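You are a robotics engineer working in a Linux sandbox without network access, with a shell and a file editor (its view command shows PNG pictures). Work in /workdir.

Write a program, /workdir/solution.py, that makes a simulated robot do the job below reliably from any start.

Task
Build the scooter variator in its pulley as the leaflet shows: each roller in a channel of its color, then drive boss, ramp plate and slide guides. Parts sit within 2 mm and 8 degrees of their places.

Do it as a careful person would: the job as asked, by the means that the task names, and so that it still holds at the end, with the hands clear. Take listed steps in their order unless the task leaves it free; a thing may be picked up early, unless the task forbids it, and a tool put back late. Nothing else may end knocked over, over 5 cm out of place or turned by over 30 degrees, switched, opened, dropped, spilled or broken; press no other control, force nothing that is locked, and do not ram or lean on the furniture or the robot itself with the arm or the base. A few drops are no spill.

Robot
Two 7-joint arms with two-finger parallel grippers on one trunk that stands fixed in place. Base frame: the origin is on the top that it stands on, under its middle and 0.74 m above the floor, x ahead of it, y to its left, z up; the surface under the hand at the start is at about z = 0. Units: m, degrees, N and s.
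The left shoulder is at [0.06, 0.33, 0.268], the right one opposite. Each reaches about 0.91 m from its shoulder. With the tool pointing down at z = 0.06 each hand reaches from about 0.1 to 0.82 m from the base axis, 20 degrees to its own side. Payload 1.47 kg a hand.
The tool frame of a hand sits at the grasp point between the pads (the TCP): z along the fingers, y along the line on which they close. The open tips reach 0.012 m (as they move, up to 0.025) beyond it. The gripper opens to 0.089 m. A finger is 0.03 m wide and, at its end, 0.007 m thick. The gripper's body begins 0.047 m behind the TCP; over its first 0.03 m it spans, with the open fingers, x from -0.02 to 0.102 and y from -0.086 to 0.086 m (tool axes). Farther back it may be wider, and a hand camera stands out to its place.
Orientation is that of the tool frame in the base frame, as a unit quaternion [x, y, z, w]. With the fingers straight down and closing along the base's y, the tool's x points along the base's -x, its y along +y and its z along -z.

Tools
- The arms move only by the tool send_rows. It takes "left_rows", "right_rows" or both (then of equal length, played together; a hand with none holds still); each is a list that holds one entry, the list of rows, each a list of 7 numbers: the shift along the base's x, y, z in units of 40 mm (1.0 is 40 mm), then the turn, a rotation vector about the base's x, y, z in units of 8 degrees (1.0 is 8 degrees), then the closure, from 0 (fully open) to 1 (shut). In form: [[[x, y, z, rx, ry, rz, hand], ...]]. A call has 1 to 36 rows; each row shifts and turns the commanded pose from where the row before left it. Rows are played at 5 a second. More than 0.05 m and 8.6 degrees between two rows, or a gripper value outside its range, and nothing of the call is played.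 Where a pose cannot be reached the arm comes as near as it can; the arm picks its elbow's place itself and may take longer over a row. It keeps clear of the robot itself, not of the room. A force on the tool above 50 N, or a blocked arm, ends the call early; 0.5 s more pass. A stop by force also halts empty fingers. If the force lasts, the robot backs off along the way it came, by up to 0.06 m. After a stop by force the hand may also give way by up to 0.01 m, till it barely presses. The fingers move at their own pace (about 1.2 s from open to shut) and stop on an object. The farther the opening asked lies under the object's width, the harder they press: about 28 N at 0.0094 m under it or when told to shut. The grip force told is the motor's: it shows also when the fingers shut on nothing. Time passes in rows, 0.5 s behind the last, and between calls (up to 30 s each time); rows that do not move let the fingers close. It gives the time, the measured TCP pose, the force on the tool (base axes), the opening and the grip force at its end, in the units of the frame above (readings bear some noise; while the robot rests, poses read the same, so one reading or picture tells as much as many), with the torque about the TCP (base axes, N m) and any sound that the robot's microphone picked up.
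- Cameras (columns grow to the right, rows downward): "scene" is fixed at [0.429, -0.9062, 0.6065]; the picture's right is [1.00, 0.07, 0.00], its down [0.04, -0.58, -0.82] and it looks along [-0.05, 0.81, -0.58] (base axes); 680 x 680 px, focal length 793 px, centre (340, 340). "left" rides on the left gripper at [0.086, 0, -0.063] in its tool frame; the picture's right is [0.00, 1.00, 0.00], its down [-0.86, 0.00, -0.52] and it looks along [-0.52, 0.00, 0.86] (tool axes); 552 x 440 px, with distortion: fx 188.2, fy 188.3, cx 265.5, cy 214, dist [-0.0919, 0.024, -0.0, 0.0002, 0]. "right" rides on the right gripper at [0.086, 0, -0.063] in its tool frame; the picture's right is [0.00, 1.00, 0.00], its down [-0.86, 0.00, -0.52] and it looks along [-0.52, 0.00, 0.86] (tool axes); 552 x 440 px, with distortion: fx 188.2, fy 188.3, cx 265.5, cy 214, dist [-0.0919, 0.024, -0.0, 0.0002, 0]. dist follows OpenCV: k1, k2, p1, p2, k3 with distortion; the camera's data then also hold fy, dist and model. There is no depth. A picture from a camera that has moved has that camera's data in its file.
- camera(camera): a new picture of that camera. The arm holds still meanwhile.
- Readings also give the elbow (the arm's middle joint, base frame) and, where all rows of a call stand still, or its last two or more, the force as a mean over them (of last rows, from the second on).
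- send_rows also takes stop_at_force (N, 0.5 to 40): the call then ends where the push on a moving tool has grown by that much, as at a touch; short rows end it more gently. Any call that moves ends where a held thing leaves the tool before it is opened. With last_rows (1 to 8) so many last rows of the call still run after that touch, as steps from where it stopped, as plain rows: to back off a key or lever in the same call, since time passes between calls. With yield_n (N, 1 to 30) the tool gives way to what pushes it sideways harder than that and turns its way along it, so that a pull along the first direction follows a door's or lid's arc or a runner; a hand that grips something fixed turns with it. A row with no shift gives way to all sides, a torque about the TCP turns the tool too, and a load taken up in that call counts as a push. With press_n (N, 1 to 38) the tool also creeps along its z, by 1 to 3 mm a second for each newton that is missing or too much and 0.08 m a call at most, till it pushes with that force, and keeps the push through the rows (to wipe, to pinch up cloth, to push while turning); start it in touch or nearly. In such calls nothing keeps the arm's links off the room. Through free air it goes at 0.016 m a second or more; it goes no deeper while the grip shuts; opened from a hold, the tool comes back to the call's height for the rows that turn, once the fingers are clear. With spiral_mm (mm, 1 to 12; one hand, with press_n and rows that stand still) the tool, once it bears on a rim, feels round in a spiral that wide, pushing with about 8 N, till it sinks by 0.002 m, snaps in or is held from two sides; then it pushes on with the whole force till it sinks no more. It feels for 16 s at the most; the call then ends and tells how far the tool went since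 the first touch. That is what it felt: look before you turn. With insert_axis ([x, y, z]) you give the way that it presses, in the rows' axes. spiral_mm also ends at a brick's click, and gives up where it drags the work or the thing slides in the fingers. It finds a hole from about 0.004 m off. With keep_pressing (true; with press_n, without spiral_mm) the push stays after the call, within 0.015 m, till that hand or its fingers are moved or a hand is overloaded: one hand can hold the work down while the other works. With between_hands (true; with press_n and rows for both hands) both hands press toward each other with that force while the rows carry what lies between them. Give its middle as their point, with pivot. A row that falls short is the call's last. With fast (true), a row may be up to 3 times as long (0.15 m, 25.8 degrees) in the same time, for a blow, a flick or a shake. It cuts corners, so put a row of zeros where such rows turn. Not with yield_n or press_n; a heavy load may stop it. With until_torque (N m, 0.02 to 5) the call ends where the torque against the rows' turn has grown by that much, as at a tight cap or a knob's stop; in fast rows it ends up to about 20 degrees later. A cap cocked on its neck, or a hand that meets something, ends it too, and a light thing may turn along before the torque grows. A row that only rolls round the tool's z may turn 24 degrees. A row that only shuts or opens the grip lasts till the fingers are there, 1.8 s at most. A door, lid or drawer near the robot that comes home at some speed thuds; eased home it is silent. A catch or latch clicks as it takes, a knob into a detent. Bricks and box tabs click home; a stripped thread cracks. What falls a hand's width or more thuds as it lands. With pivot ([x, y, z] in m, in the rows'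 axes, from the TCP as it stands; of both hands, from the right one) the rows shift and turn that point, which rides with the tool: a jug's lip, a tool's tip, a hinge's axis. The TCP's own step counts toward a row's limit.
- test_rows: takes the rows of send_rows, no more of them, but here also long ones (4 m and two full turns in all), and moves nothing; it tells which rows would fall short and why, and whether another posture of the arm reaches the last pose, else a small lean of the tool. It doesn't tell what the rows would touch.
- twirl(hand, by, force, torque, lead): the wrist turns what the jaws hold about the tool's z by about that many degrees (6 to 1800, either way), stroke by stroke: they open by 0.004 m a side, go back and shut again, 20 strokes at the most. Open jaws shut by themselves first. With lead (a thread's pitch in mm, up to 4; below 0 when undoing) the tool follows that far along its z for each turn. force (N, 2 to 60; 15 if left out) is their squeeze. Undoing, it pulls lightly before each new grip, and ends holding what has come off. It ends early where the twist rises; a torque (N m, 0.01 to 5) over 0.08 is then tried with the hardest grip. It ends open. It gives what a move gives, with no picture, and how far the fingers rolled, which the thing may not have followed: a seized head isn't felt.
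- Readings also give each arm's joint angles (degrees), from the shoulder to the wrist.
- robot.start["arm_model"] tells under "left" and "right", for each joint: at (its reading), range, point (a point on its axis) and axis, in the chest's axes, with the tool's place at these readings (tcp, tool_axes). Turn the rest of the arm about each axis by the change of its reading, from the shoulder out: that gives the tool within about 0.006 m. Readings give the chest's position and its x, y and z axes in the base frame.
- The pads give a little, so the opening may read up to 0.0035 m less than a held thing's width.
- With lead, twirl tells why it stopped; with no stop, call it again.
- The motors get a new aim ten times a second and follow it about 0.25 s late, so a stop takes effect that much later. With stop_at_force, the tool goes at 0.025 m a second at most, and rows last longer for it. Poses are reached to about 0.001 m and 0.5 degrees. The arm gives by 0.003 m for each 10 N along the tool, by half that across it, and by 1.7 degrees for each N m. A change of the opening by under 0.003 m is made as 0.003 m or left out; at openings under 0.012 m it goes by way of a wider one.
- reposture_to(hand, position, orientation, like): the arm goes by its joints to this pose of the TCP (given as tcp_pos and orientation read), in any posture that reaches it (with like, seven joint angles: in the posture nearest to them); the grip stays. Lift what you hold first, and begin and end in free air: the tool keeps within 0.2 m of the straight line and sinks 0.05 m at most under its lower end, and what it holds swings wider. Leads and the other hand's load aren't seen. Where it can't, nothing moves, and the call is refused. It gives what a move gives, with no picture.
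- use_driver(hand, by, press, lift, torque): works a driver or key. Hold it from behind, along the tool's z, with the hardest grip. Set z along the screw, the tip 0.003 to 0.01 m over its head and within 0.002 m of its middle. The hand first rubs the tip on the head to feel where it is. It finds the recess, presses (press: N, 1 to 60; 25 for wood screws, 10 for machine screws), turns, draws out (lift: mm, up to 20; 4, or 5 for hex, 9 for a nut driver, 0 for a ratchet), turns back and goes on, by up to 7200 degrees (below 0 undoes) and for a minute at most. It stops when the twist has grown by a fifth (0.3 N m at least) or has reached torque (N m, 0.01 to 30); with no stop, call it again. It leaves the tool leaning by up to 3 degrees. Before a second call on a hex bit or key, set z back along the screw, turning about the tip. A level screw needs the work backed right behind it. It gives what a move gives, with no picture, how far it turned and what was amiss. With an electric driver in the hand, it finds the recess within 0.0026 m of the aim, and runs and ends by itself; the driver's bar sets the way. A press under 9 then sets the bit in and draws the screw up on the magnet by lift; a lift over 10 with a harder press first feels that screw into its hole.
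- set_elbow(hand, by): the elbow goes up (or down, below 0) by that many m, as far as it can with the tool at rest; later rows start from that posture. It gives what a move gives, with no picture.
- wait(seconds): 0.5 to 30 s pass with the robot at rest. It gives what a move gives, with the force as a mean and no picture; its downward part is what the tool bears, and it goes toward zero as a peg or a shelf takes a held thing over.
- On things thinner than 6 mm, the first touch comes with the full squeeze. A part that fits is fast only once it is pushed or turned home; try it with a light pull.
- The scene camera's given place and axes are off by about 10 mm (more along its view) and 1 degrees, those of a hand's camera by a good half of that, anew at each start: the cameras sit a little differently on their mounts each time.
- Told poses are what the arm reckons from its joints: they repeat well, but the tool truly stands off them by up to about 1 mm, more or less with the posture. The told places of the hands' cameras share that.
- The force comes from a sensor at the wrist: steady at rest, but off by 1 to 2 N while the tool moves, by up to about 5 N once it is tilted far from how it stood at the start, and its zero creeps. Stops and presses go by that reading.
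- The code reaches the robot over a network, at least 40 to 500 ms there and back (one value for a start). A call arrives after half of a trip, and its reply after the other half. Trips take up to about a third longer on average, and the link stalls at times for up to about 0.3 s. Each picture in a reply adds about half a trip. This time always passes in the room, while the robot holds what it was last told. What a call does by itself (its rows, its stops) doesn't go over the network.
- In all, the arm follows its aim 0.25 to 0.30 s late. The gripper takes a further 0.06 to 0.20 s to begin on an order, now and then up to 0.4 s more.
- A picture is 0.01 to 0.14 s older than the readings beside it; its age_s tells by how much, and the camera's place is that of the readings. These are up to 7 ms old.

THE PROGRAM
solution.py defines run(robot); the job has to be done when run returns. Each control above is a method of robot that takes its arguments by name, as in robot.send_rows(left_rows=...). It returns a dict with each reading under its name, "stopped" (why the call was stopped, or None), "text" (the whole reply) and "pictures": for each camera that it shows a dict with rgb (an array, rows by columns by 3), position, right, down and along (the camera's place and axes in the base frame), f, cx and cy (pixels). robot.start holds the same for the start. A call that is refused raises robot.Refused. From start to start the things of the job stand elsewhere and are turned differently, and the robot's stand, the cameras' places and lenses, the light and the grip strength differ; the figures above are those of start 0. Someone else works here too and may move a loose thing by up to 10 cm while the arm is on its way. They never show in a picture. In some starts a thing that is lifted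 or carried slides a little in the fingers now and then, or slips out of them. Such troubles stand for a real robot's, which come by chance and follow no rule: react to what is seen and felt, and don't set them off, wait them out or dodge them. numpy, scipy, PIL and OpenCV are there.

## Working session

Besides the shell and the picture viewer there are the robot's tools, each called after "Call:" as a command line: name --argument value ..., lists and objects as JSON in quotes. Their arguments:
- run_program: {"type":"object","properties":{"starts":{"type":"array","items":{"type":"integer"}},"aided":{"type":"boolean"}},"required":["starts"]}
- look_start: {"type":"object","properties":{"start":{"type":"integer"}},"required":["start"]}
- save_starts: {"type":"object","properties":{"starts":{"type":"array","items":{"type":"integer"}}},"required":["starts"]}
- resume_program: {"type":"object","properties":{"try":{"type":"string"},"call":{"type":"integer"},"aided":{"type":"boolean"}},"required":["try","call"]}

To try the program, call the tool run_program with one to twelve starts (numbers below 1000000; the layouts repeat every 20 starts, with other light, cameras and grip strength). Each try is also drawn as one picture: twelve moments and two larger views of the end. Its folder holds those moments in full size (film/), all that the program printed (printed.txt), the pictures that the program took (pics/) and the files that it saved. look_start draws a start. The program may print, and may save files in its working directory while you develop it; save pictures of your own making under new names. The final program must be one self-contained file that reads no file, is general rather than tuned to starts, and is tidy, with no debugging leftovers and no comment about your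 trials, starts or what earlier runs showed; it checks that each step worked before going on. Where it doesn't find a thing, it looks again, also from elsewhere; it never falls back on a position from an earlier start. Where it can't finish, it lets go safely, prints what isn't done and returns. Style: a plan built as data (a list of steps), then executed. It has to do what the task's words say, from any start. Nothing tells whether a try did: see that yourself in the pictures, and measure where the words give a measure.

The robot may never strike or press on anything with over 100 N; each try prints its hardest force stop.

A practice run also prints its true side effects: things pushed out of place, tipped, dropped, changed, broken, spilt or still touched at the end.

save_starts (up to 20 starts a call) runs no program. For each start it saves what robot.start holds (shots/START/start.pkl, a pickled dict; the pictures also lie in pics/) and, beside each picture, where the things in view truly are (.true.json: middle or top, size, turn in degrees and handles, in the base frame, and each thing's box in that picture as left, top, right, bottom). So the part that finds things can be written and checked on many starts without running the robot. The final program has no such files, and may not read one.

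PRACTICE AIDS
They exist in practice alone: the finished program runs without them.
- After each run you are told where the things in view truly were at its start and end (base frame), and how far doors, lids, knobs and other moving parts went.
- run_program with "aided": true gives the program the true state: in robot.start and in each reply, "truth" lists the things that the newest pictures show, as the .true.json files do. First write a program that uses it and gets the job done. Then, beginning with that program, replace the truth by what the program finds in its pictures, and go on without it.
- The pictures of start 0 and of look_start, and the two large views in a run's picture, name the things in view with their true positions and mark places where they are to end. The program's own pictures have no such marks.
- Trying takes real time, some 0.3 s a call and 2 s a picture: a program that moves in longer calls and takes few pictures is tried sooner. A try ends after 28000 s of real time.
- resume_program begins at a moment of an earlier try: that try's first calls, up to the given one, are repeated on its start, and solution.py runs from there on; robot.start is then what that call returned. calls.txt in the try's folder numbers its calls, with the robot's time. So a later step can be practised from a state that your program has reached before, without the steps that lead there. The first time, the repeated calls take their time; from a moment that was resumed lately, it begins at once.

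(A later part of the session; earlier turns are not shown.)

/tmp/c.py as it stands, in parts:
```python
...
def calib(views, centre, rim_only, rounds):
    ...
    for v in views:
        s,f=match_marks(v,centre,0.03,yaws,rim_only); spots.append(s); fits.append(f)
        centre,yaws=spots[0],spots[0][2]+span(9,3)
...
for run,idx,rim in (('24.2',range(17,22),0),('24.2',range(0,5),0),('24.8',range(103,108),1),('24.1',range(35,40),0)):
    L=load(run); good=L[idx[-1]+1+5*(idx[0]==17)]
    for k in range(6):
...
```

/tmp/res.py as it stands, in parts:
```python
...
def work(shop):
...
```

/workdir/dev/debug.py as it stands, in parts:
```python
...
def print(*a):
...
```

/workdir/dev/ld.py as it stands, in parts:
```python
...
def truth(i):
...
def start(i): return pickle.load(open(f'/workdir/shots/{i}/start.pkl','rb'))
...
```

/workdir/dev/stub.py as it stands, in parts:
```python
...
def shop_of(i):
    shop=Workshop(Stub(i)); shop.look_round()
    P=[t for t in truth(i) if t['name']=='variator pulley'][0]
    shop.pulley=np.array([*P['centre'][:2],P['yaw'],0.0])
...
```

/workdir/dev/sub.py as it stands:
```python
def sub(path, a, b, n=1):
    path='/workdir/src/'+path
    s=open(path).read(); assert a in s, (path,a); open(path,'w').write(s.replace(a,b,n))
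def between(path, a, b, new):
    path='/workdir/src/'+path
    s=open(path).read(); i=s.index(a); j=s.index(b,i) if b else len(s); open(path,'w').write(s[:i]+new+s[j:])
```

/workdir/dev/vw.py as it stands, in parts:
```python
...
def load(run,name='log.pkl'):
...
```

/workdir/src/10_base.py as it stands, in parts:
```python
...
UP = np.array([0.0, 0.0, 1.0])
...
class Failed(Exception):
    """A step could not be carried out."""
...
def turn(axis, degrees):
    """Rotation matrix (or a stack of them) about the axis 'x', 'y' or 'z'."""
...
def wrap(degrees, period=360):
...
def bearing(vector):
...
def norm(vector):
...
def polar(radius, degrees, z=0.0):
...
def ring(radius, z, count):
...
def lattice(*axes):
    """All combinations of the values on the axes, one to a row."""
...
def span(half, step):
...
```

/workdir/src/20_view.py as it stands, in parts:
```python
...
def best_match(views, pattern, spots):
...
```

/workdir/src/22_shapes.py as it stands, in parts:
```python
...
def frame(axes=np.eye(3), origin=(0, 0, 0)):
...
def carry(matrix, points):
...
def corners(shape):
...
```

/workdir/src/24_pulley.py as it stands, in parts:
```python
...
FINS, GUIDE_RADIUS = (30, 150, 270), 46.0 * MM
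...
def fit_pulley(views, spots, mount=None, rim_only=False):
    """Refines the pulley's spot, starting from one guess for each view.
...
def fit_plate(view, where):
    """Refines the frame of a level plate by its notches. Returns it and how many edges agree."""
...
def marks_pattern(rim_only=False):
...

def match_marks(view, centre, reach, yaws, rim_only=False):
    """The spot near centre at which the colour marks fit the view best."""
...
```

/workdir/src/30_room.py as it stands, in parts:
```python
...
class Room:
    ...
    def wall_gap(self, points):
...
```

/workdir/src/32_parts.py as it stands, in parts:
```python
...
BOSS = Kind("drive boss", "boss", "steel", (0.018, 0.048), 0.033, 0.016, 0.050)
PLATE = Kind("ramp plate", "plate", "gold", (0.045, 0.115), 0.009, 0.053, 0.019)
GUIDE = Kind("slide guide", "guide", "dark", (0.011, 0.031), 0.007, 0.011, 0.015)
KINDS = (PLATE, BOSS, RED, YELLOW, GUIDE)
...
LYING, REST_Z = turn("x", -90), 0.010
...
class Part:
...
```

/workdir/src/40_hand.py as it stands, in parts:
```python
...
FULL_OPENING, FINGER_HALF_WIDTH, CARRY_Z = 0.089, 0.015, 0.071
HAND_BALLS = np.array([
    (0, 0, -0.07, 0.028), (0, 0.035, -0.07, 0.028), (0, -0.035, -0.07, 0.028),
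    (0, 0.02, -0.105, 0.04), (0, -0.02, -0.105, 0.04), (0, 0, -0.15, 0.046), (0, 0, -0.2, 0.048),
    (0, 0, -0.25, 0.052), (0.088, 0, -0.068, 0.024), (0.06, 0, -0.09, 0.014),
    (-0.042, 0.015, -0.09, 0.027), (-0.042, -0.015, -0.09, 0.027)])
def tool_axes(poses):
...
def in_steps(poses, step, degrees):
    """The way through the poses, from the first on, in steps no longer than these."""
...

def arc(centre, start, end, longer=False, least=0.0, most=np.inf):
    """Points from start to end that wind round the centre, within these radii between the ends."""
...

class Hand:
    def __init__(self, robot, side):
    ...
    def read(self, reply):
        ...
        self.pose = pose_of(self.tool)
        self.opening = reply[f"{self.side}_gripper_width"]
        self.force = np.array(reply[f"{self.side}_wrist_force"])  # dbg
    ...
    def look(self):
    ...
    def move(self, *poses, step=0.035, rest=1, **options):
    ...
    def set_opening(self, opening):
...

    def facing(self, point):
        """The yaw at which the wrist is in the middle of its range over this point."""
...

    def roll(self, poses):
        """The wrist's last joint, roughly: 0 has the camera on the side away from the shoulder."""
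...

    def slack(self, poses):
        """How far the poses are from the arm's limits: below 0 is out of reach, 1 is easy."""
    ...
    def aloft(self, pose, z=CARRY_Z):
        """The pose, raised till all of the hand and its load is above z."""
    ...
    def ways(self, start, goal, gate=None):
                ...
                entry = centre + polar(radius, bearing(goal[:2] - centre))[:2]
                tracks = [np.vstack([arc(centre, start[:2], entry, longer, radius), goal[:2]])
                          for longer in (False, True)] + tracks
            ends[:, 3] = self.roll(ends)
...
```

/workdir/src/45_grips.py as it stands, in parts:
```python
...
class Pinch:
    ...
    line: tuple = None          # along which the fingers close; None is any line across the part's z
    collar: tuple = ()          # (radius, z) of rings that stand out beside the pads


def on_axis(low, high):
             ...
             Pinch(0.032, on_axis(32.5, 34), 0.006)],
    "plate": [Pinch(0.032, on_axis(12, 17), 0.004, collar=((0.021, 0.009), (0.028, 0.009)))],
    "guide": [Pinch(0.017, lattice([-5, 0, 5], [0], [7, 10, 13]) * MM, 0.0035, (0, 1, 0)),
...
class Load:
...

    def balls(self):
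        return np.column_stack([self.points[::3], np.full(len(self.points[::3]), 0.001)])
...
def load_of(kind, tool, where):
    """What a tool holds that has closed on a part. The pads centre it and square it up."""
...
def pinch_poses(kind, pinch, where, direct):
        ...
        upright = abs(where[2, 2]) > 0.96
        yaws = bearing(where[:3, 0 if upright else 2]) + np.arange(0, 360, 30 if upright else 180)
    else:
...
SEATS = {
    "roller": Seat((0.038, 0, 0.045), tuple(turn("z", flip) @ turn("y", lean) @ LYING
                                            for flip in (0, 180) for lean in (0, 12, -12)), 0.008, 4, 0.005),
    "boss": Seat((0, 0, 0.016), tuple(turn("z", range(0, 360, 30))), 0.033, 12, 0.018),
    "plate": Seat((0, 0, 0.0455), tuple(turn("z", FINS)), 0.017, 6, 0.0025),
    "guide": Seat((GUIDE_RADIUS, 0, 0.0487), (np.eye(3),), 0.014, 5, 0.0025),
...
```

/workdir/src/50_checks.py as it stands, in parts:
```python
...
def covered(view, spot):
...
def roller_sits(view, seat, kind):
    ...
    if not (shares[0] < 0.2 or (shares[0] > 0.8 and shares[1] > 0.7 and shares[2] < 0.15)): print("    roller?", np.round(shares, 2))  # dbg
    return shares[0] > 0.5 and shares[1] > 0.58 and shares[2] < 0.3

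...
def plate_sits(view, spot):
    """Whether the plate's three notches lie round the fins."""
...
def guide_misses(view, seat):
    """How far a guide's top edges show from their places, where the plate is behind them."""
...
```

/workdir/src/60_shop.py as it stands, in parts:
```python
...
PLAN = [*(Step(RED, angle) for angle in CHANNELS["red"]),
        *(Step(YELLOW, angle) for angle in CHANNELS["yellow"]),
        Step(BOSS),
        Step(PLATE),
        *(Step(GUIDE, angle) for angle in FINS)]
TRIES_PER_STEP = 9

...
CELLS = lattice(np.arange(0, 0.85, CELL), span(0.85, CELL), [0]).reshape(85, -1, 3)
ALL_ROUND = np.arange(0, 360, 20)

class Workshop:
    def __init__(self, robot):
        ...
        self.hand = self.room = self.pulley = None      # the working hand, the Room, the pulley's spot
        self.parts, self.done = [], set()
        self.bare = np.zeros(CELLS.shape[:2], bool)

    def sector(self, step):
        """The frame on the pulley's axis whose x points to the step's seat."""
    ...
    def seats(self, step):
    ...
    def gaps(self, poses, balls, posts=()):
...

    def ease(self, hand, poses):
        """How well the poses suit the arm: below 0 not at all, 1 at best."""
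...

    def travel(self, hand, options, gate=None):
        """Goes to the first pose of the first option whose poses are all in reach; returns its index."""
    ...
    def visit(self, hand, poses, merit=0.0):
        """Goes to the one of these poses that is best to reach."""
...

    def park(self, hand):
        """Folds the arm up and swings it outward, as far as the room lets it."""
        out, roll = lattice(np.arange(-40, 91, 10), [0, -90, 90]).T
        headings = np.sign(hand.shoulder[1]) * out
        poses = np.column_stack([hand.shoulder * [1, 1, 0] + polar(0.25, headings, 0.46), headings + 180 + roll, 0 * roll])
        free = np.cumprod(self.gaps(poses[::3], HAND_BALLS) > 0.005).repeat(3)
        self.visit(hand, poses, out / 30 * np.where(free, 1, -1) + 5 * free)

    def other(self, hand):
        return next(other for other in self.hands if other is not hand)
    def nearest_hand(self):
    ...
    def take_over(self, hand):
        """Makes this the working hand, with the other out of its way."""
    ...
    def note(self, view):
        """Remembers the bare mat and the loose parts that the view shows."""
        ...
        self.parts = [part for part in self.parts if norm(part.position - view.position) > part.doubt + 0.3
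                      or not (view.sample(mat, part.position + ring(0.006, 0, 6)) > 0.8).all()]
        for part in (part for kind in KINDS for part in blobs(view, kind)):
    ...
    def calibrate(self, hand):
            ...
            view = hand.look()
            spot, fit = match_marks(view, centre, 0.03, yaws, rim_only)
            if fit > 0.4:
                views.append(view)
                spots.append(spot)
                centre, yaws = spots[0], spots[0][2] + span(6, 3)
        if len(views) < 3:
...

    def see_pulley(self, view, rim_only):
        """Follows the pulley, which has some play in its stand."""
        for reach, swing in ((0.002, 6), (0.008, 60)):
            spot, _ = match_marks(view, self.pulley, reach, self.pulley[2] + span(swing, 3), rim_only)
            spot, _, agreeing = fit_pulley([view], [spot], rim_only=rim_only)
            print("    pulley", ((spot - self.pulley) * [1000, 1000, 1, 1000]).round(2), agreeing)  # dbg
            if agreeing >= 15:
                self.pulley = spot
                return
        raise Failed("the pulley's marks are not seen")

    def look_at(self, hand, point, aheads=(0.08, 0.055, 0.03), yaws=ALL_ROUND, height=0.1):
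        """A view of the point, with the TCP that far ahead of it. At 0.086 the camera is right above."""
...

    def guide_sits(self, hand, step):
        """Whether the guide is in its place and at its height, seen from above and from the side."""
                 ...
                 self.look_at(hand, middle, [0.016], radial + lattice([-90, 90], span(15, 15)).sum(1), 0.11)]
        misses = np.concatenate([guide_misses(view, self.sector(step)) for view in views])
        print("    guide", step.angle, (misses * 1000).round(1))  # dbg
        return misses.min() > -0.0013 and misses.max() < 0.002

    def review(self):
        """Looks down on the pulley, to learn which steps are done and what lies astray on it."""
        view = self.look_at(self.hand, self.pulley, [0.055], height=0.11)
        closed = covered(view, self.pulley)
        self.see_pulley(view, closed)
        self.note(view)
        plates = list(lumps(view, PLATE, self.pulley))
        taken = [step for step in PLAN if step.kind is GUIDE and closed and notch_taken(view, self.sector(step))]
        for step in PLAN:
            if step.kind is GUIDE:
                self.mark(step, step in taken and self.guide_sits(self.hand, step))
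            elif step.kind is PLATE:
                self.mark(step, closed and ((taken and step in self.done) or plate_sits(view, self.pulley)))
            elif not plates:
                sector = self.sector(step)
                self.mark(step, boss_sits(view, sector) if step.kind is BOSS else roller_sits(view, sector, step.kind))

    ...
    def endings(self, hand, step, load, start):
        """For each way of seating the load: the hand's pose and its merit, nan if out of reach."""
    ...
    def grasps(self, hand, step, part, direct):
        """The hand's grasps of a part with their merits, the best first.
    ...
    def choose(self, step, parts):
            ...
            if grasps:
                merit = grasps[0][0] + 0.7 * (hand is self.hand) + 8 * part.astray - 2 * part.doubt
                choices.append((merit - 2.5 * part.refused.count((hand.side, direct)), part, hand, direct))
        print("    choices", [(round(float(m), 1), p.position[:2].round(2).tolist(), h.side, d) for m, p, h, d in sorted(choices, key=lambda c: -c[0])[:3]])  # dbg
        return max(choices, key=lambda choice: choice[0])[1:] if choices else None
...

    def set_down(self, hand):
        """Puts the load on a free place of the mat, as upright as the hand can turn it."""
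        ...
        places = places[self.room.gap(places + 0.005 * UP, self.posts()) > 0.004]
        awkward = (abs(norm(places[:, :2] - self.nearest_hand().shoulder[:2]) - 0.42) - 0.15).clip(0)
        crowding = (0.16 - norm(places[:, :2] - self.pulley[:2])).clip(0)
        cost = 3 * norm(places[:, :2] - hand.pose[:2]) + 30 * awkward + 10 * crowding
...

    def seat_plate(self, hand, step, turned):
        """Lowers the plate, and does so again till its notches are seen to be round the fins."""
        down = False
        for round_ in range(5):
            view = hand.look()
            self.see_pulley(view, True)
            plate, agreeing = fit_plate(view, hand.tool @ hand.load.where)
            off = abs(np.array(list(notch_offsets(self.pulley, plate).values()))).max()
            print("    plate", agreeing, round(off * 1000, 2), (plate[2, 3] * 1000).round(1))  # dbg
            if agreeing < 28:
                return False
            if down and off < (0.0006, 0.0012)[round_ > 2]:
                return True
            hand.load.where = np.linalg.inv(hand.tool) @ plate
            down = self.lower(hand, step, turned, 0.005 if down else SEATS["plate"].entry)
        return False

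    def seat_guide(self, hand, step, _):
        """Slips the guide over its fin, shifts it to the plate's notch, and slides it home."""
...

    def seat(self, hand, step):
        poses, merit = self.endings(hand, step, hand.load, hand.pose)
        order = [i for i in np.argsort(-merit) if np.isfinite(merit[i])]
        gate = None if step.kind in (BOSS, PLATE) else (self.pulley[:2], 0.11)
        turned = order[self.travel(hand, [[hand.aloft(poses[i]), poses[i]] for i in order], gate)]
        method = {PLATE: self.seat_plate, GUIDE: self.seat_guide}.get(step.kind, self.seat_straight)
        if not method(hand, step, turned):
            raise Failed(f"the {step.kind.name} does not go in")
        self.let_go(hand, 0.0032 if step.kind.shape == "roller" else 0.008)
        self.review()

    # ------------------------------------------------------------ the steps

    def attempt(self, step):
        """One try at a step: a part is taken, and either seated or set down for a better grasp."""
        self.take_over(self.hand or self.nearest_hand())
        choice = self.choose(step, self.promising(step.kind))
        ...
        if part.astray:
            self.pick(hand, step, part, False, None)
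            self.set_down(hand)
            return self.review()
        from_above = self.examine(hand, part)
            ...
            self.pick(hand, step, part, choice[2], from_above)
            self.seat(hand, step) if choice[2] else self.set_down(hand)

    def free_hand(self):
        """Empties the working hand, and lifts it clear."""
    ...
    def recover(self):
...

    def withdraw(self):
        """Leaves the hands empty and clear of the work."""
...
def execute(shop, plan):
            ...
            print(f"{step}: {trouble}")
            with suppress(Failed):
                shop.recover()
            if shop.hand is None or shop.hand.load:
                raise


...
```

```bash
cd /workdir && cat > /tmp/e.py <<'E'
exec(open('/workdir/dev/sub.py').read())
between('24_pulley.py','def match_marks','','''def match_marks(view, centre, reach, yaws, rim_only=False, heights=(0.0,)):
    """The spot near centre at which the colour marks fit the view best, and how well."""
    found = []
    for height in heights:
        pattern = [(points + height * UP, *rest) for points, *rest in marks_pattern(rim_only)]
        spots = lattice(span(reach, 0.002), span(reach, 0.002), yaws) + [*centre[:2], 0]
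        spot, _ = best_match([view], pattern, spots)
        spots = spot + lattice(span(0.002, 0.0005), span(0.002, 0.0005), span(3, 0.75))
        spot, score = best_match([view], pattern, spots)
        found.append((np.r_[spot, height], score / len(pattern)))
    return max(found, key=lambda option: option[1])


''')
E
python3 /tmp/e.py; sed -i 's/s,f=match_marks(v,centre,0.03,yaws,rim_only)/s,f=match_marks(v,centre,0.03,yaws,rim_only,span(0.016,0.008))/; s/good=L\[idx\[-1\]+1+5\*(idx\[0\]==17)\]/good=L[27 if idx[0]==17 else idx[-1]+1]/; s/rim,4)/rim,3)/' /tmp/c.py; python3 - <<'E'
import re
s=open('/tmp/c.py').read()
s=s.replace("good=L[27 if idx[0]==17 else idx[-1]+1]","good=[l for l in L[idx[-1]+1:] if l['side']==L[idx[0]]['side'] and l['tag']!='calibrate'][0]")
open('/tmp/c.py','w').write(s)
E
python3 /tmp/c.py
```

```text
24.2 [ 1. -1.  6.] [92, 92, 92] 0.5 [-0.1  0.6 -0.1  0.2  0.  -0.1] 2.0
24.2 [ 7.  5. -6.] [92, 92, 92] 0.52 [-0.1  0.5 -0.1  0.2  0.  -0.1] 2.0
24.2 [-12.  -1. -11.] [92, 92, 92] 0.51 [-0.   0.4 -0.2  0.2  0.  -0.1] 1.9
24.2 [ 2.  5. -1.] [92, 92, 92] 0.51 [-0.1  0.6 -0.   0.2  0.  -0.1] 2.0
24.2 [ 5.  0. -7.] [92, 92, 92] 0.54 [-0.   0.5 -0.1  0.2  0.  -0.1] 1.9
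24.2 [-5. -1. -1.] [92, 92, 92] 0.52 [-0.1  0.5 -0.1  0.2  0.  -0.1] 1.8
24.2 [-3. -1.  7.] [88, 88, 88] 0.38 [ 0.3 -0.5  0.  -0.1 -0.1  0. ] 2.0
24.2 [7. 4. 2.] [89, 89, 89] 0.4 [ 0.3 -0.2 -0.2 -0.1 -0.1  0. ] 2.0
24.2 [9. 7. 3.] [89, 89, 89] 0.41 [ 0.3 -0.3 -0.2 -0.1 -0.1  0. ] 2.0
24.2 [-6.  2.  4.] [87, 87, 87] 0.38 [ 0.4 -0.2  0.  -0.1 -0.1 -0. ] 2.0
24.2 [-2. -6. 16.] [89, 89, 89] 0.43 [ 0.4 -0.2  0.1 -0.1 -0.1  0. ] 2.2
24.2 [8. 7. 6.] [89, 89, 89] 0.42 [ 0.4 -0.2 -0.2 -0.1 -0.1  0. ] 2.1
24.8 [ 5. -3. 16.] [53, 53, 53] 0.66 [-0.1  0.3  0.1 -0.  -0.  -0. ] 1.0
24.8 [ 0. 10.  2.] [52, 52, 52] 0.66 [ 0.1 -0.  -0.1 -0.  -0.  -0. ] 1.0
24.8 [-6.  3.  5.] [53, 53, 53] 0.65 [-0.1 -0.2 -0.   0.  -0.   0. ] 1.0
24.8 [-1.  8. -4.] [52, 52, 52] 0.7 [-0.1 -0.1 -0.1 -0.  -0.  -0. ] 1.0
24.8 [  1.  -3. -12.] [53, 53, 53] 0.66 [ 0.  -0.2  0.  -0.  -0.  -0. ] 0.9
24.8 [-1. -5.  8.] [53, 53, 53] 0.7 [-0.   0.1  0.1 -0.  -0.  -0. ] 1.0
24.1 [-11.   2.  -5.] [74, 74, 74] 0.56 [ 0.1  0.  -0.1 -0.   0.   0. ] 2.0
24.1 [ 3. -4. 13.] [74, 74, 74] 0.53 [ 0.1  0.  -0.  -0.   0.  -0. ] 2.0
24.1 [4. 4. 1.] [74, 74, 74] 0.54 [ 0.1 -0.1 -0.1 -0.   0.  -0. ] 1.9
24.1 [-7.  1. -5.] [74, 74, 74] 0.56 [ 0.1 -0.1 -0.2 -0.   0.   0. ] 2.0
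24.1 [ 2.  7. -0.] [73, 73, 73] 0.54 [-0.  0.  0.  0. -0. -0.] 1.9
24.1 [-12.   6.   3.] [74, 74, 74] 0.52 [ 0.   0.1 -0.   0.   0.   0. ] 2.0
```

```bash
cd /workdir && cat > /tmp/e.py <<'E'
exec(open('/workdir/dev/sub.py').read())
# --- hand
between('40_hand.py','def arc(','class Hand','''def arc(centre, start, end, past_back=False, least=0.0, most=np.inf):
    """Points from start to end that wind round the centre, within these radii between the ends."""
    offsets = np.array([start, end]) - centre
    first, sweep = bearing(offsets[0]), bearing(offsets[1]) - bearing(offsets[0])
    sweep -= past_back * np.copysign(360, sweep)
    share = np.linspace(0, 1, max(5, int(abs(sweep) / 25) + 2))
    radii = norm(offsets[0]) * (1 - share) + norm(offsets[1]) * share
    radii[1:-1] = radii[1:-1].clip(least, most)
    return centre + polar(radii, first + sweep * share)[:, :2]


''')
between('40_hand.py','    def facing(','    def roll(','')
between('40_hand.py','    def slack(','    def balls(','''    def wrist(self, poses):
        """With the elbow up: the wrist's place from the shoulder, and the shoulder's from the tool's axis."""
        along = tool_axes(poses)[..., 2]
        inward = self.shoulder - (poses[..., :3] - FLANGE * along)
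        aside = inward - (inward * along).sum(-1, keepdims=True) * along
        return WRIST_OFFSET * aside / norm(aside)[..., None] - inward, aside

    def elbow(self, poses):
        wrist, _ = self.wrist(poses)
        stretch = norm(wrist)
        opening = np.arccos(np.clip((UPPER_ARM ** 2 + stretch ** 2 - FOREARM ** 2) / (2 * UPPER_ARM * stretch), -1, 1))
        rise = np.arcsin(wrist[..., 2] / stretch) + opening
        return self.shoulder + polar(UPPER_ARM * np.cos(rise), bearing(wrist), UPPER_ARM * np.sin(rise))

    def slack(self, poses):
        """How far the poses are from the arm's limits: below 0 is out of reach, 1 is easy."""
        wrist, aside = self.wrist(poses)
        roll = np.degrees(np.arccos(np.clip(-(tool_axes(poses)[..., 0] * aside).sum(-1) / norm(aside), -1, 1)))
        return np.minimum.reduce([(norm(wrist) - 0.135) / 0.04, (0.642 - norm(wrist)) / 0.04, (156 - roll) / 40,
                                  (norm(aside) - 0.12) / 0.04, np.ones_like(roll)])

''')
sub('40_hand.py','HAND_BALLS = np','UPPER_ARM, FOREARM, WRIST_OFFSET, FLANGE = 0.298, 0.351, 0.076, 0.247\nHAND_BALLS = np')
sub('40_hand.py','''                tracks = [np.vstack([arc(centre, start[:2], entry, longer, radius), goal[:2]])
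                          for longer in (False, True)] + tracks''','''                rounds = [arc(centre, start[:2], entry, past_back, radius) for past_back in (False, True)]
                tracks = [np.vstack([track, goal[:2]]) for track in sorted(rounds, key=len)] + tracks''')
# --- shop
between('60_shop.py','    def ease(','    def travel(','''    def slack(self, hand, poses):
        """How far the arm is from its own limits, from the wall and from the other arm."""
        flange = poses[..., :3] - FLANGE * tool_axes(poses)[..., 2]
        return np.minimum.reduce([hand.slack(poses), (self.room.wall_gap(hand.elbow(poses)) - 0.08) / 0.04,
                                  (norm((flange - self.other(hand).shoulder)[..., :2]) - 0.175) / 0.06])

    def ease(self, hand, poses):
        """How well the poses suit the arm: below 0 not at all, 1 at best."""
        return np.minimum(self.slack(hand, poses), self.gaps(poses, HAND_BALLS) / 0.015)

    def ways(self, hand, goal, gate):
        """The ways to a pose that keep clear of the room and of the arm's limits."""
        balls = hand.balls()
        for way in hand.ways(hand.pose, goal, gate):
            poses = np.vstack([way[0], in_steps(way, 0.02, 10)])
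            if all(spare.min() >= min(0.0, spare[0]) for spare in (self.gaps(poses, balls), self.slack(hand, poses))):
                yield way

''')
between('60_shop.py','    def park(','    def other(','''    def park(self, hand):
        """Swings the arm up and outward, as far as the room lets it."""
        out, radius, roll = lattice(np.arange(-45, 121, 15), [0.25, 0.4], [-45, 45]).T
        headings = np.sign(hand.shoulder[1]) * out
        places = hand.shoulder * [1, 1, 0] + polar(radius, headings, 0.62 - 0.65 * radius)
        self.visit(hand, np.column_stack([places, headings + 180 + roll, 0 * roll]), out / 30 + 5 * radius)

''')
sub('60_shop.py','''            spot, fit = match_marks(view, centre, 0.03, yaws, rim_only)
            if fit > 0.4:''','''            spot, fit = match_marks(view, centre, 0.03, yaws, rim_only, span(0.016, 0.008))
            if fit > 0.3:''')
sub('60_shop.py','spots[0][2] + span(6, 3)','spots[0][2] + span(9, 3)')
sub('60_shop.py','part.position + ring(0.006, 0, 6)','part.position + ring(0.55 * part.kind.radius, 0, 6)')
between('60_shop.py','    def see_pulley(','    def look_at(','''    def see_pulley(self, view, rim_only):
        """Follows the pulley, which has some play in its stand; returns whether its marks are seen."""
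        for reach, swing in ((0.002, 6), (0.008, 60)):
            guesses = [self.pulley, match_marks(view, self.pulley, reach, self.pulley[2] + span(swing, 3), rim_only)[0]]
            spot, _, agreeing = max((fit_pulley([view], [guess], rim_only=rim_only) for guess in guesses), key=lambda fit: fit[2])
            print("    pulley", ((spot - self.pulley) * [1000, 1000, 1, 1000]).round(2), agreeing)  # dbg
            if agreeing >= 16:
                self.pulley = spot
                return True
        return False

''')
sub('60_shop.py','''        misses = np.concatenate([guide_misses(view, self.sector(step)) for view in views])
        print("    guide", step.angle, (misses * 1000).round(1))  # dbg
        return misses.min() > -0.0013 and misses.max() < 0.002''','''        above, aside = (guide_misses(view, self.sector(step)) for view in views)
        print("    guide", step.angle, (above * 1000).round(1), (aside * 1000).round(1))  # dbg
        return (abs(above) < 0.0025).all() and ((aside > -0.0013) & (aside < 0.0025)).all()''')
sub('60_shop.py','''    def review(self):
        """Looks down on the pulley, to learn which steps are done and what lies astray on it."""
        view = self.look_at(self.hand, self.pulley, [0.055], height=0.11)
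        closed = covered(view, self.pulley)
        self.see_pulley(view, closed)
''','''    def review(self):
        """Checks the work. Whatever seems amiss gets a second look, from another side."""
        expected, yaws = set(self.done), ALL_ROUND
        for _ in range(2):
            view = self.look_at(self.hand, self.pulley, [0.055], yaws, 0.11)
            yaws = self.hand.pose[3] + np.arange(60, 301, 20)
            self.inspect(view)
            if self.done == expected and not any(part.astray for part in self.parts):
                break

    def inspect(self, view):
        """Learns from a view down on the pulley which steps are done and what lies astray on it."""
        closed = covered(view, self.pulley)
        if not self.see_pulley(view, closed):
            raise Failed("the pulley's marks are not seen")
''')
sub('60_shop.py','''closed and ((taken and step in self.done) or plate_sits(view, self.pulley)))''','''closed and ((taken and step in self.done) or plate_sits(view, self.pulley)))''')
sub('60_shop.py','''        self.parts, self.done = [], set()
''','''        self.parts, self.done = [], set()
        self.touched = False        # the work may have changed since it was last checked
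        self.misses = Counter()     # how often a hand has found no way to a step's seat
''')
sub('60_shop.py','''                merit = grasps[0][0] + 0.7 * (hand is self.hand) + 8 * part.astray - 2 * part.doubt
                choices.append((merit - 2.5 * part.refused.count((hand.side, direct)), part, hand, direct))''','''                merit = grasps[0][0] + 0.7 * (hand is self.hand) + 8 * part.astray - 2 * part.doubt
                setbacks = part.refused.count((hand.side, direct)) + direct * self.misses[step, hand]
                choices.append((merit - 2.5 * setbacks, part, hand, direct))''')
between('60_shop.py','    def seat_plate(','    def seat_guide(','''    def seat_plate(self, hand, step, turned):
        """Lowers the plate, and does so again till its notches are seen to be round the fins."""
        down = False
        for leeway in (0, 0.7, 0.7, 1.4, 1.4):
            view, held = hand.look(), hand.tool @ hand.load.where
            self.see_pulley(view, True)
            plate, agreeing = fit_plate(view, held)
            plate = held if agreeing < 20 else frame(plate[:3, :3], held[:3, 3]) if down else plate
            twist = wrap(bearing(plate[:3, 0]) - self.pulley[2] - FINS[0], 120)
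            print("    plate", agreeing, round(twist, 2), ((plate - held)[:3, 3] * 1000).round(1), (plate[2, 3] * 1000).round(1))  # dbg
            if down and abs(twist) < leeway:
                return True
            hand.load.where = np.linalg.inv(hand.tool) @ plate
            down = self.lower(hand, step, turned, 0.005 if down else SEATS["plate"].entry)
        return False

''')
between('60_shop.py','    def seat(self','    # ------------------------------------------------------------ the steps','''    def seat(self, hand, step):
        poses, merit = self.endings(hand, step, hand.load, hand.pose)
        order = [i for i in np.argsort(-merit) if np.isfinite(merit[i])]
        gate = None if step.kind in (BOSS, PLATE) else (self.pulley[:2], 0.11)
        try:
            turned = order[self.travel(hand, [[hand.aloft(poses[i]), poses[i]] for i in order], gate)]
        except NoWay:
            self.misses[step, hand] += 1
            raise
        method = {PLATE: self.seat_plate, GUIDE: self.seat_guide}.get(step.kind, self.seat_straight)
        if not method(hand, step, turned):
            raise Failed(f"the {step.kind.name} does not go in")
        self.done.add(step)
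        self.let_go(hand, 0.0032 if step.kind.shape == "roller" else 0.008)

''')
sub('60_shop.py','''            self.pick(hand, step, part, False, None)
            self.set_down(hand)
            return self.review()''','''            self.touched = True
            self.pick(hand, step, part, False, None)
            return self.set_down(hand, step)''')
sub('60_shop.py','''            self.seat(hand, step) if choice[2] else self.set_down(hand)
''','''            self.touched = choice[2]
            self.seat(hand, step) if choice[2] else self.set_down(hand, step)
''')
between('60_shop.py','    def free_hand(','    def withdraw(','''    def free_hand(self, step):
        """Empties the working hand, lifts it clear, and looks what has become of its part."""
        hand, place = self.hand, self.hand.pose[:3]
        with suppress(Dropped):
            hand.move(hand.aloft(hand.pose), step=0.01)
            if hand.load:
                self.set_down(hand, step)
        hand.move(hand.aloft(hand.pose), step=0.01)
        hand.set_opening(FULL_OPENING)
        with suppress(NoWay):
            self.note(self.look_at(hand, place, [0.03], height=0.16))

    def settle(self, step):
        """Follows every try, so that the next starts with an empty hand and the work checked."""
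        if self.hand and self.hand.closure > 0:
            self.touched = True
            self.free_hand(step)
        for hand in [self.hand, self.hand, self.other(self.hand)] * self.touched:
            with suppress(Failed):
                self.take_over(hand)
                self.review()
                self.touched = False
                return
        if self.touched:
            raise Failed("the work cannot be checked")

''')
sub('60_shop.py','''            with suppress(Failed):
                shop.recover()
            if shop.hand is None or shop.hand.load:
                raise
''','''        shop.settle(step)
''')
sub('60_shop.py','TRIES_PER_STEP = 9','TRIES_PER_STEP = 12')
sub('60_shop.py','def set_down(self, hand):','def set_down(self, hand, step):')
sub('60_shop.py','''        awkward = (abs(norm(places[:, :2] - self.nearest_hand().shoulder[:2]) - 0.42) - 0.15).clip(0)
''','''        taker = min(self.hands, key=lambda taker: self.misses[step, taker] + awkwardness(taker, self.seats(step)[0][:3, 3]))
        awkward = awkwardness(taker, places)
''')
sub('60_shop.py','''class Workshop:''','''def awkwardness(hand, places):
    """How far the places lie outside the ring in which the hand works with ease."""
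    return (abs(norm((places - hand.shoulder)[..., :2]) - 0.42) - 0.15).clip(0)


class Workshop:''')
# --- plate headings
sub('45_grips.py','''    collar: tuple = ()          # (radius, z) of rings that stand out beside the pads
''','''    collar: tuple = ()          # (radius, z) of rings that stand out beside the pads
    headings: tuple = tuple(range(0, 360, 30))      # from which it is taken if it stands and has no line
''')
sub('45_grips.py','''collar=((0.021, 0.009), (0.028, 0.009)))],''','''collar=((0.021, 0.009), (0.028, 0.009)),
                    headings=tuple(lattice([0, 120, 240], [0, -25, 25]).sum(1)))],''')
sub('45_grips.py','''np.arange(0, 360, 30 if upright else 180)''','''np.array(pinch.headings if upright else (0, 180))''')
sub('50_checks.py','shares[0] > 0.5 and','shares[0] > 0.3 and')
E
python3 /tmp/e.py && grep -n "nearest_hand\|NOTCH\|notch_offsets" src/*.py | head -20
cat > dev/plan.py <<'E'
exec(open('/workdir/dev/stub.py').read())
import builtins
_p=builtins.print
def where_of(t,kind):
    c=np.array(t['centre'])
    if kind.shape=='roller': return frame(turn('z',t['yaw'])@LYING,c)
    return frame(turn('z',t['yaw']+(30 if kind is PLATE else 0)),c*[1,1,0])
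def layout(i):
    builtins.print=lambda *a,**k:None
    shop=shop_of(i); T=truth(i); shop.parts=[]
    for t in T:
        for k in KINDS:
            if t['name']==k.name: w=where_of(t,k); shop.parts.append(Part(k,carry(w,corners(k.solids)).mean(0),0.0,w))
    rest=[t for t in T if t['name']=='roller rest'][0]
    loc=(CELLS-np.array(rest['centre']))@turn('z',rest['yaw'])
    P=[t for t in T if t['name']=='variator pulley'][0]; n=polar(1,[t for t in T if t['name']=='leaflet'][0]['yaw']+90)
    shop.bare=((abs(loc[...,0])>.08)|(abs(loc[...,1])>.048))&((CELLS-P['centre'])@n>-0.25)&(norm((CELLS-P['centre'])[...,:2])<0.4)&(norm((CELLS-P['centre'])[...,:2])>0.08)
    for h in shop.hands: h.calibrated=True
    out=[]
    for step in PLAN:
        s=''
        for n_ in range(5):
            c=shop.choose(step,[p for p in shop.parts if p.kind is step.kind])
            if not c: s+='NOCHOICE'; break
            part,hand,direct=c; stage='park'
            try:
                shop.take_over(hand); stage='look1'
                shop.look_at(hand,part.position); stage='look2'; shop.look_at(hand,part.position,(0.0,-0.02)); stage='grasp'
                G=[g for _,g in shop.grasps(hand,step,part,direct)]
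                g=G[shop.travel(hand,[[hand.aloft(g.pose),g.pose] for g in G])]
                hand.move(g.pose); hand.opening=g.width; hand.closure=1.0; hand.read=lambda r,h=hand:(Hand.read(h,dict(r,**{h.side+'_gripper_width':h.opening})))
                hand.load=load_of(part.kind,hand.tool,part.where); shop.parts.remove(part); hand.move(hand.aloft(hand.pose))
                s+=hand.side[0]+('' if not g.pose[4] else '%d'%g.pose[4])
                if direct:
                    stage='seat'; shop.seat_plate=shop.seat_guide=shop.seat_straight=lambda *a:True
                    shop.seat(hand,step); stage='review'; shop.look_at(hand,shop.pulley,[0.055],height=0.11)
                    if step.kind is GUIDE:
                        stage='guide_sits'; m=shop.seats(step)[0][:3,3]; shop.look_at(hand,m,height=0.11); shop.look_at(hand,m,[0.016],shop.pulley[2]+step.angle+lattice([-90,90],span(15,15)).sum(1),0.11)
                    break
                stage='set_down'; load=hand.load; lg=shop.let_go; W=[]
                shop.let_go=lambda h,sp:(W.append(h.tool@load.where),lg(h,sp))
                shop.set_down(hand,step); shop.let_go=lg
                w=W[0]; w=frame(origin=-carry(w,corners(load.kind.solids))[:,2].min()*UP)@w; shop.parts[-1].where=w; shop.parts[-1].position=carry(w,corners(load.kind.solids)).mean(0); s+='~'
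            except Failed as e:
                s+='[%s %s %s %s]'%(hand.side[0],stage,direct,part.position[:2].round(2)); part.refused.append((hand.side,direct))
                if stage in('review','guide_sits'): break
                if hand.load: hand.load=None; hand.closure=0; shop.parts.append(part)
        out.append(s)
    builtins.print=_p
    print(i,' '.join(out),flush=True)
for i in eval(sys.argv[1]): layout(i)
E
(python3 dev/plan.py "range(0,10)" > /tmp/p0.txt 2>&1 &) ; time python3 dev/plan.py "range(10,20)" > /tmp/p1.txt 2>&1; sleep 20; cat /tmp/p0.txt /tmp/p1.txt
```

```text
src/22_shapes.py:3:NOTCH_END, NOTCH_HALF_WIDTH = 40.0, 5.35     # in mm, like all figures of the shapes
src/22_shapes.py:28:    notch = [(r, side * NOTCH_HALF_WIDTH, z) for r, side in ((52.75, -1), (NOTCH_END, -1), (NOTCH_END, 1), (52.75, 1))]
src/24_pulley.py:55:            yield np.array([r, side * NOTCH_HALF_WIDTH, 9]) * MM, -side * across, radial
src/24_pulley.py:57:            yield np.array([NOTCH_END, side * y, 9]) * MM, radial, across
src/24_pulley.py:139:def notch_offsets(spot, plate):
src/50_checks.py:42:    offsets = np.array(list(notch_offsets(spot, plate).values()))
src/60_shop.py:113:    def nearest_hand(self):
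src/60_shop.py:465:        aside = np.clip(notch_offsets(self.pulley, plate)[step.angle][1], -MM, MM) * (agreeing >= 15)
src/60_shop.py:513:        self.take_over(self.hand or self.nearest_hand())
0 l l l l l l l r r r l
1 r l l l l l [l grasp False [0.19 0.34]][r look2 False [0.19 0.34]][r look2 False [0.19 0.34]][l grasp False [0.19 0.34]][l grasp False [0.19 0.34]] l l l NOCHOICE
10 l l l l l l l l l l l
real	0m4.350s
user	0m4.266s
sys	0m0.080s
```

```bash
cd /workdir; ls; wc -l src/*; cat dev/build.sh; cat dev/plan.py; cat dev/stub.py
```

```text
dev
pics
runs
shots
solution.py
src
start0
   86 src/10_base.py
  127 src/20_view.py
  174 src/22_shapes.py
  180 src/24_pulley.py
   77 src/30_room.py
  145 src/32_parts.py
  183 src/40_hand.py
  126 src/45_grips.py
   80 src/50_checks.py
  601 src/60_shop.py
 1779 total
#!/bin/bash
cd /workdir
if [ "$1" = final ]; then cat src/*.py | grep -v '# dbg$' > solution.py; else cat src/*.py dev/debug.py $1 > solution.py; fi
python3 -c "import ast;ast.parse(open('solution.py').read())" && wc -l solution.py
exec(open('/workdir/dev/stub.py').read())
import builtins
_p=builtins.print
def where_of(t,kind):
    c=np.array(t['centre'])
    if kind.shape=='roller': return frame(turn('z',t['yaw'])@LYING,c)
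    return frame(turn('z',t['yaw']+(30 if kind is PLATE else 0)),c*[1,1,0])
def layout(i):
    builtins.print=lambda *a,**k:None
    shop=shop_of(i); T=truth(i); shop.parts=[]
    for t in T:
        for k in KINDS:
            if t['name']==k.name: w=where_of(t,k); shop.parts.append(Part(k,carry(w,corners(k.solids)).mean(0),0.0,w))
    rest=[t for t in T if t['name']=='roller rest'][0]
    loc=(CELLS-np.array(rest['centre']))@turn('z',rest['yaw'])
    P=[t for t in T if t['name']=='variator pulley'][0]; n=polar(1,[t for t in T if t['name']=='leaflet'][0]['yaw']+90)
    shop.bare=((abs(loc[...,0])>.08)|(abs(loc[...,1])>.048))&((CELLS-P['centre'])@n>-0.25)&(norm((CELLS-P['centre'])[...,:2])<0.4)&(norm((CELLS-P['centre'])[...,:2])>0.08)
    for h in shop.hands: h.calibrated=True
    out=[]
    for step in PLAN:
        s=''
        for n_ in range(5):
            c=shop.choose(step,[p for p in shop.parts if p.kind is step.kind])
            if not c: s+='NOCHOICE'; break
            part,hand,direct=c; stage='park'
            try:
                shop.take_over(hand); stage='look1'
                shop.look_at(hand,part.position); stage='look2'; shop.look_at(hand,part.position,(0.0,-0.02)); stage='grasp'
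                G=[g for _,g in shop.grasps(hand,step,part,direct)]
                g=G[shop.travel(hand,[[hand.aloft(g.pose),g.pose] for g in G])]
                hand.move(g.pose); hand.opening=g.width; hand.closure=1.0; hand.read=lambda r,h=hand:(Hand.read(h,dict(r,**{h.side+'_gripper_width':h.opening})))
                hand.load=load_of(part.kind,hand.tool,part.where); shop.parts.remove(part); hand.move(hand.aloft(hand.pose))
                s+=hand.side[0]+('' if not g.pose[4] else '%d'%g.pose[4])
                if direct:
                    stage='seat'; shop.seat_plate=shop.seat_guide=shop.seat_straight=lambda *a:True
                    shop.seat(hand,step); stage='review'; shop.look_at(hand,shop.pulley,[0.055],height=0.11)
                    if step.kind is GUIDE:
                        stage='guide_sits'; m=shop.seats(step)[0][:3,3]; shop.look_at(hand,m,height=0.11); shop.look_at(hand,m,[0.016],shop.pulley[2]+step.angle+lattice([-90,90],span(15,15)).sum(1),0.11)
                    break
                stage='set_down'; load=hand.load; lg=shop.let_go; W=[]
                shop.let_go=lambda h,sp:(W.append(h.tool@load.where),lg(h,sp))
                shop.set_down(hand,step); shop.let_go=lg
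                w=W[0]; w=frame(origin=-carry(w,corners(load.kind.solids))[:,2].min()*UP)@w; shop.parts[-1].where=w; shop.parts[-1].position=carry(w,corners(load.kind.solids)).mean(0); s+='~'
            except Failed as e:
                s+='[%s %s %s %s]'%(hand.side[0],stage,direct,part.position[:2].round(2)); part.refused.append((hand.side,direct))
                if stage in('review','guide_sits'): break
                if hand.load: hand.load=None; hand.closure=0; shop.parts.append(part)
        out.append(s)
    builtins.print=_p
    print(i,' '.join(out),flush=True)
for i in eval(sys.argv[1]): layout(i)
exec(open('/workdir/dev/ld.py').read())
class Stub:
    class Refused(Exception): pass
    def __init__(s,i): s.start=start(i); s.state=dict(s.start); s.n=0
    def send_rows(s,**k):
        for side in HANDS:
            for row in k.get(side+'_rows',[[]])[0]:
                s.state[side+'_tcp_pos']=np.array(s.state[side+'_tcp_pos'])+0.04*np.array(row[:3])
                s.state[side+'_orientation']=(Rotation.from_rotvec(8*np.array(row[3:6]),degrees=True)*Rotation.from_quat(s.state[side+'_orientation'])).as_quat()
        return dict(s.state,stopped=None)
    def test_rows(s,**k): return dict(text='every row is in reach')
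    def camera(s,camera): return s.start
def shop_of(i):
    shop=Workshop(Stub(i)); shop.look_round()
    P=[t for t in truth(i) if t['name']=='variator pulley'][0]
    shop.pulley=np.array([*P['centre'][:2],P['yaw'],0.0])
    # the mat as the calibration views would show it: the wall is 0.48 behind the pulley
    return shop
```

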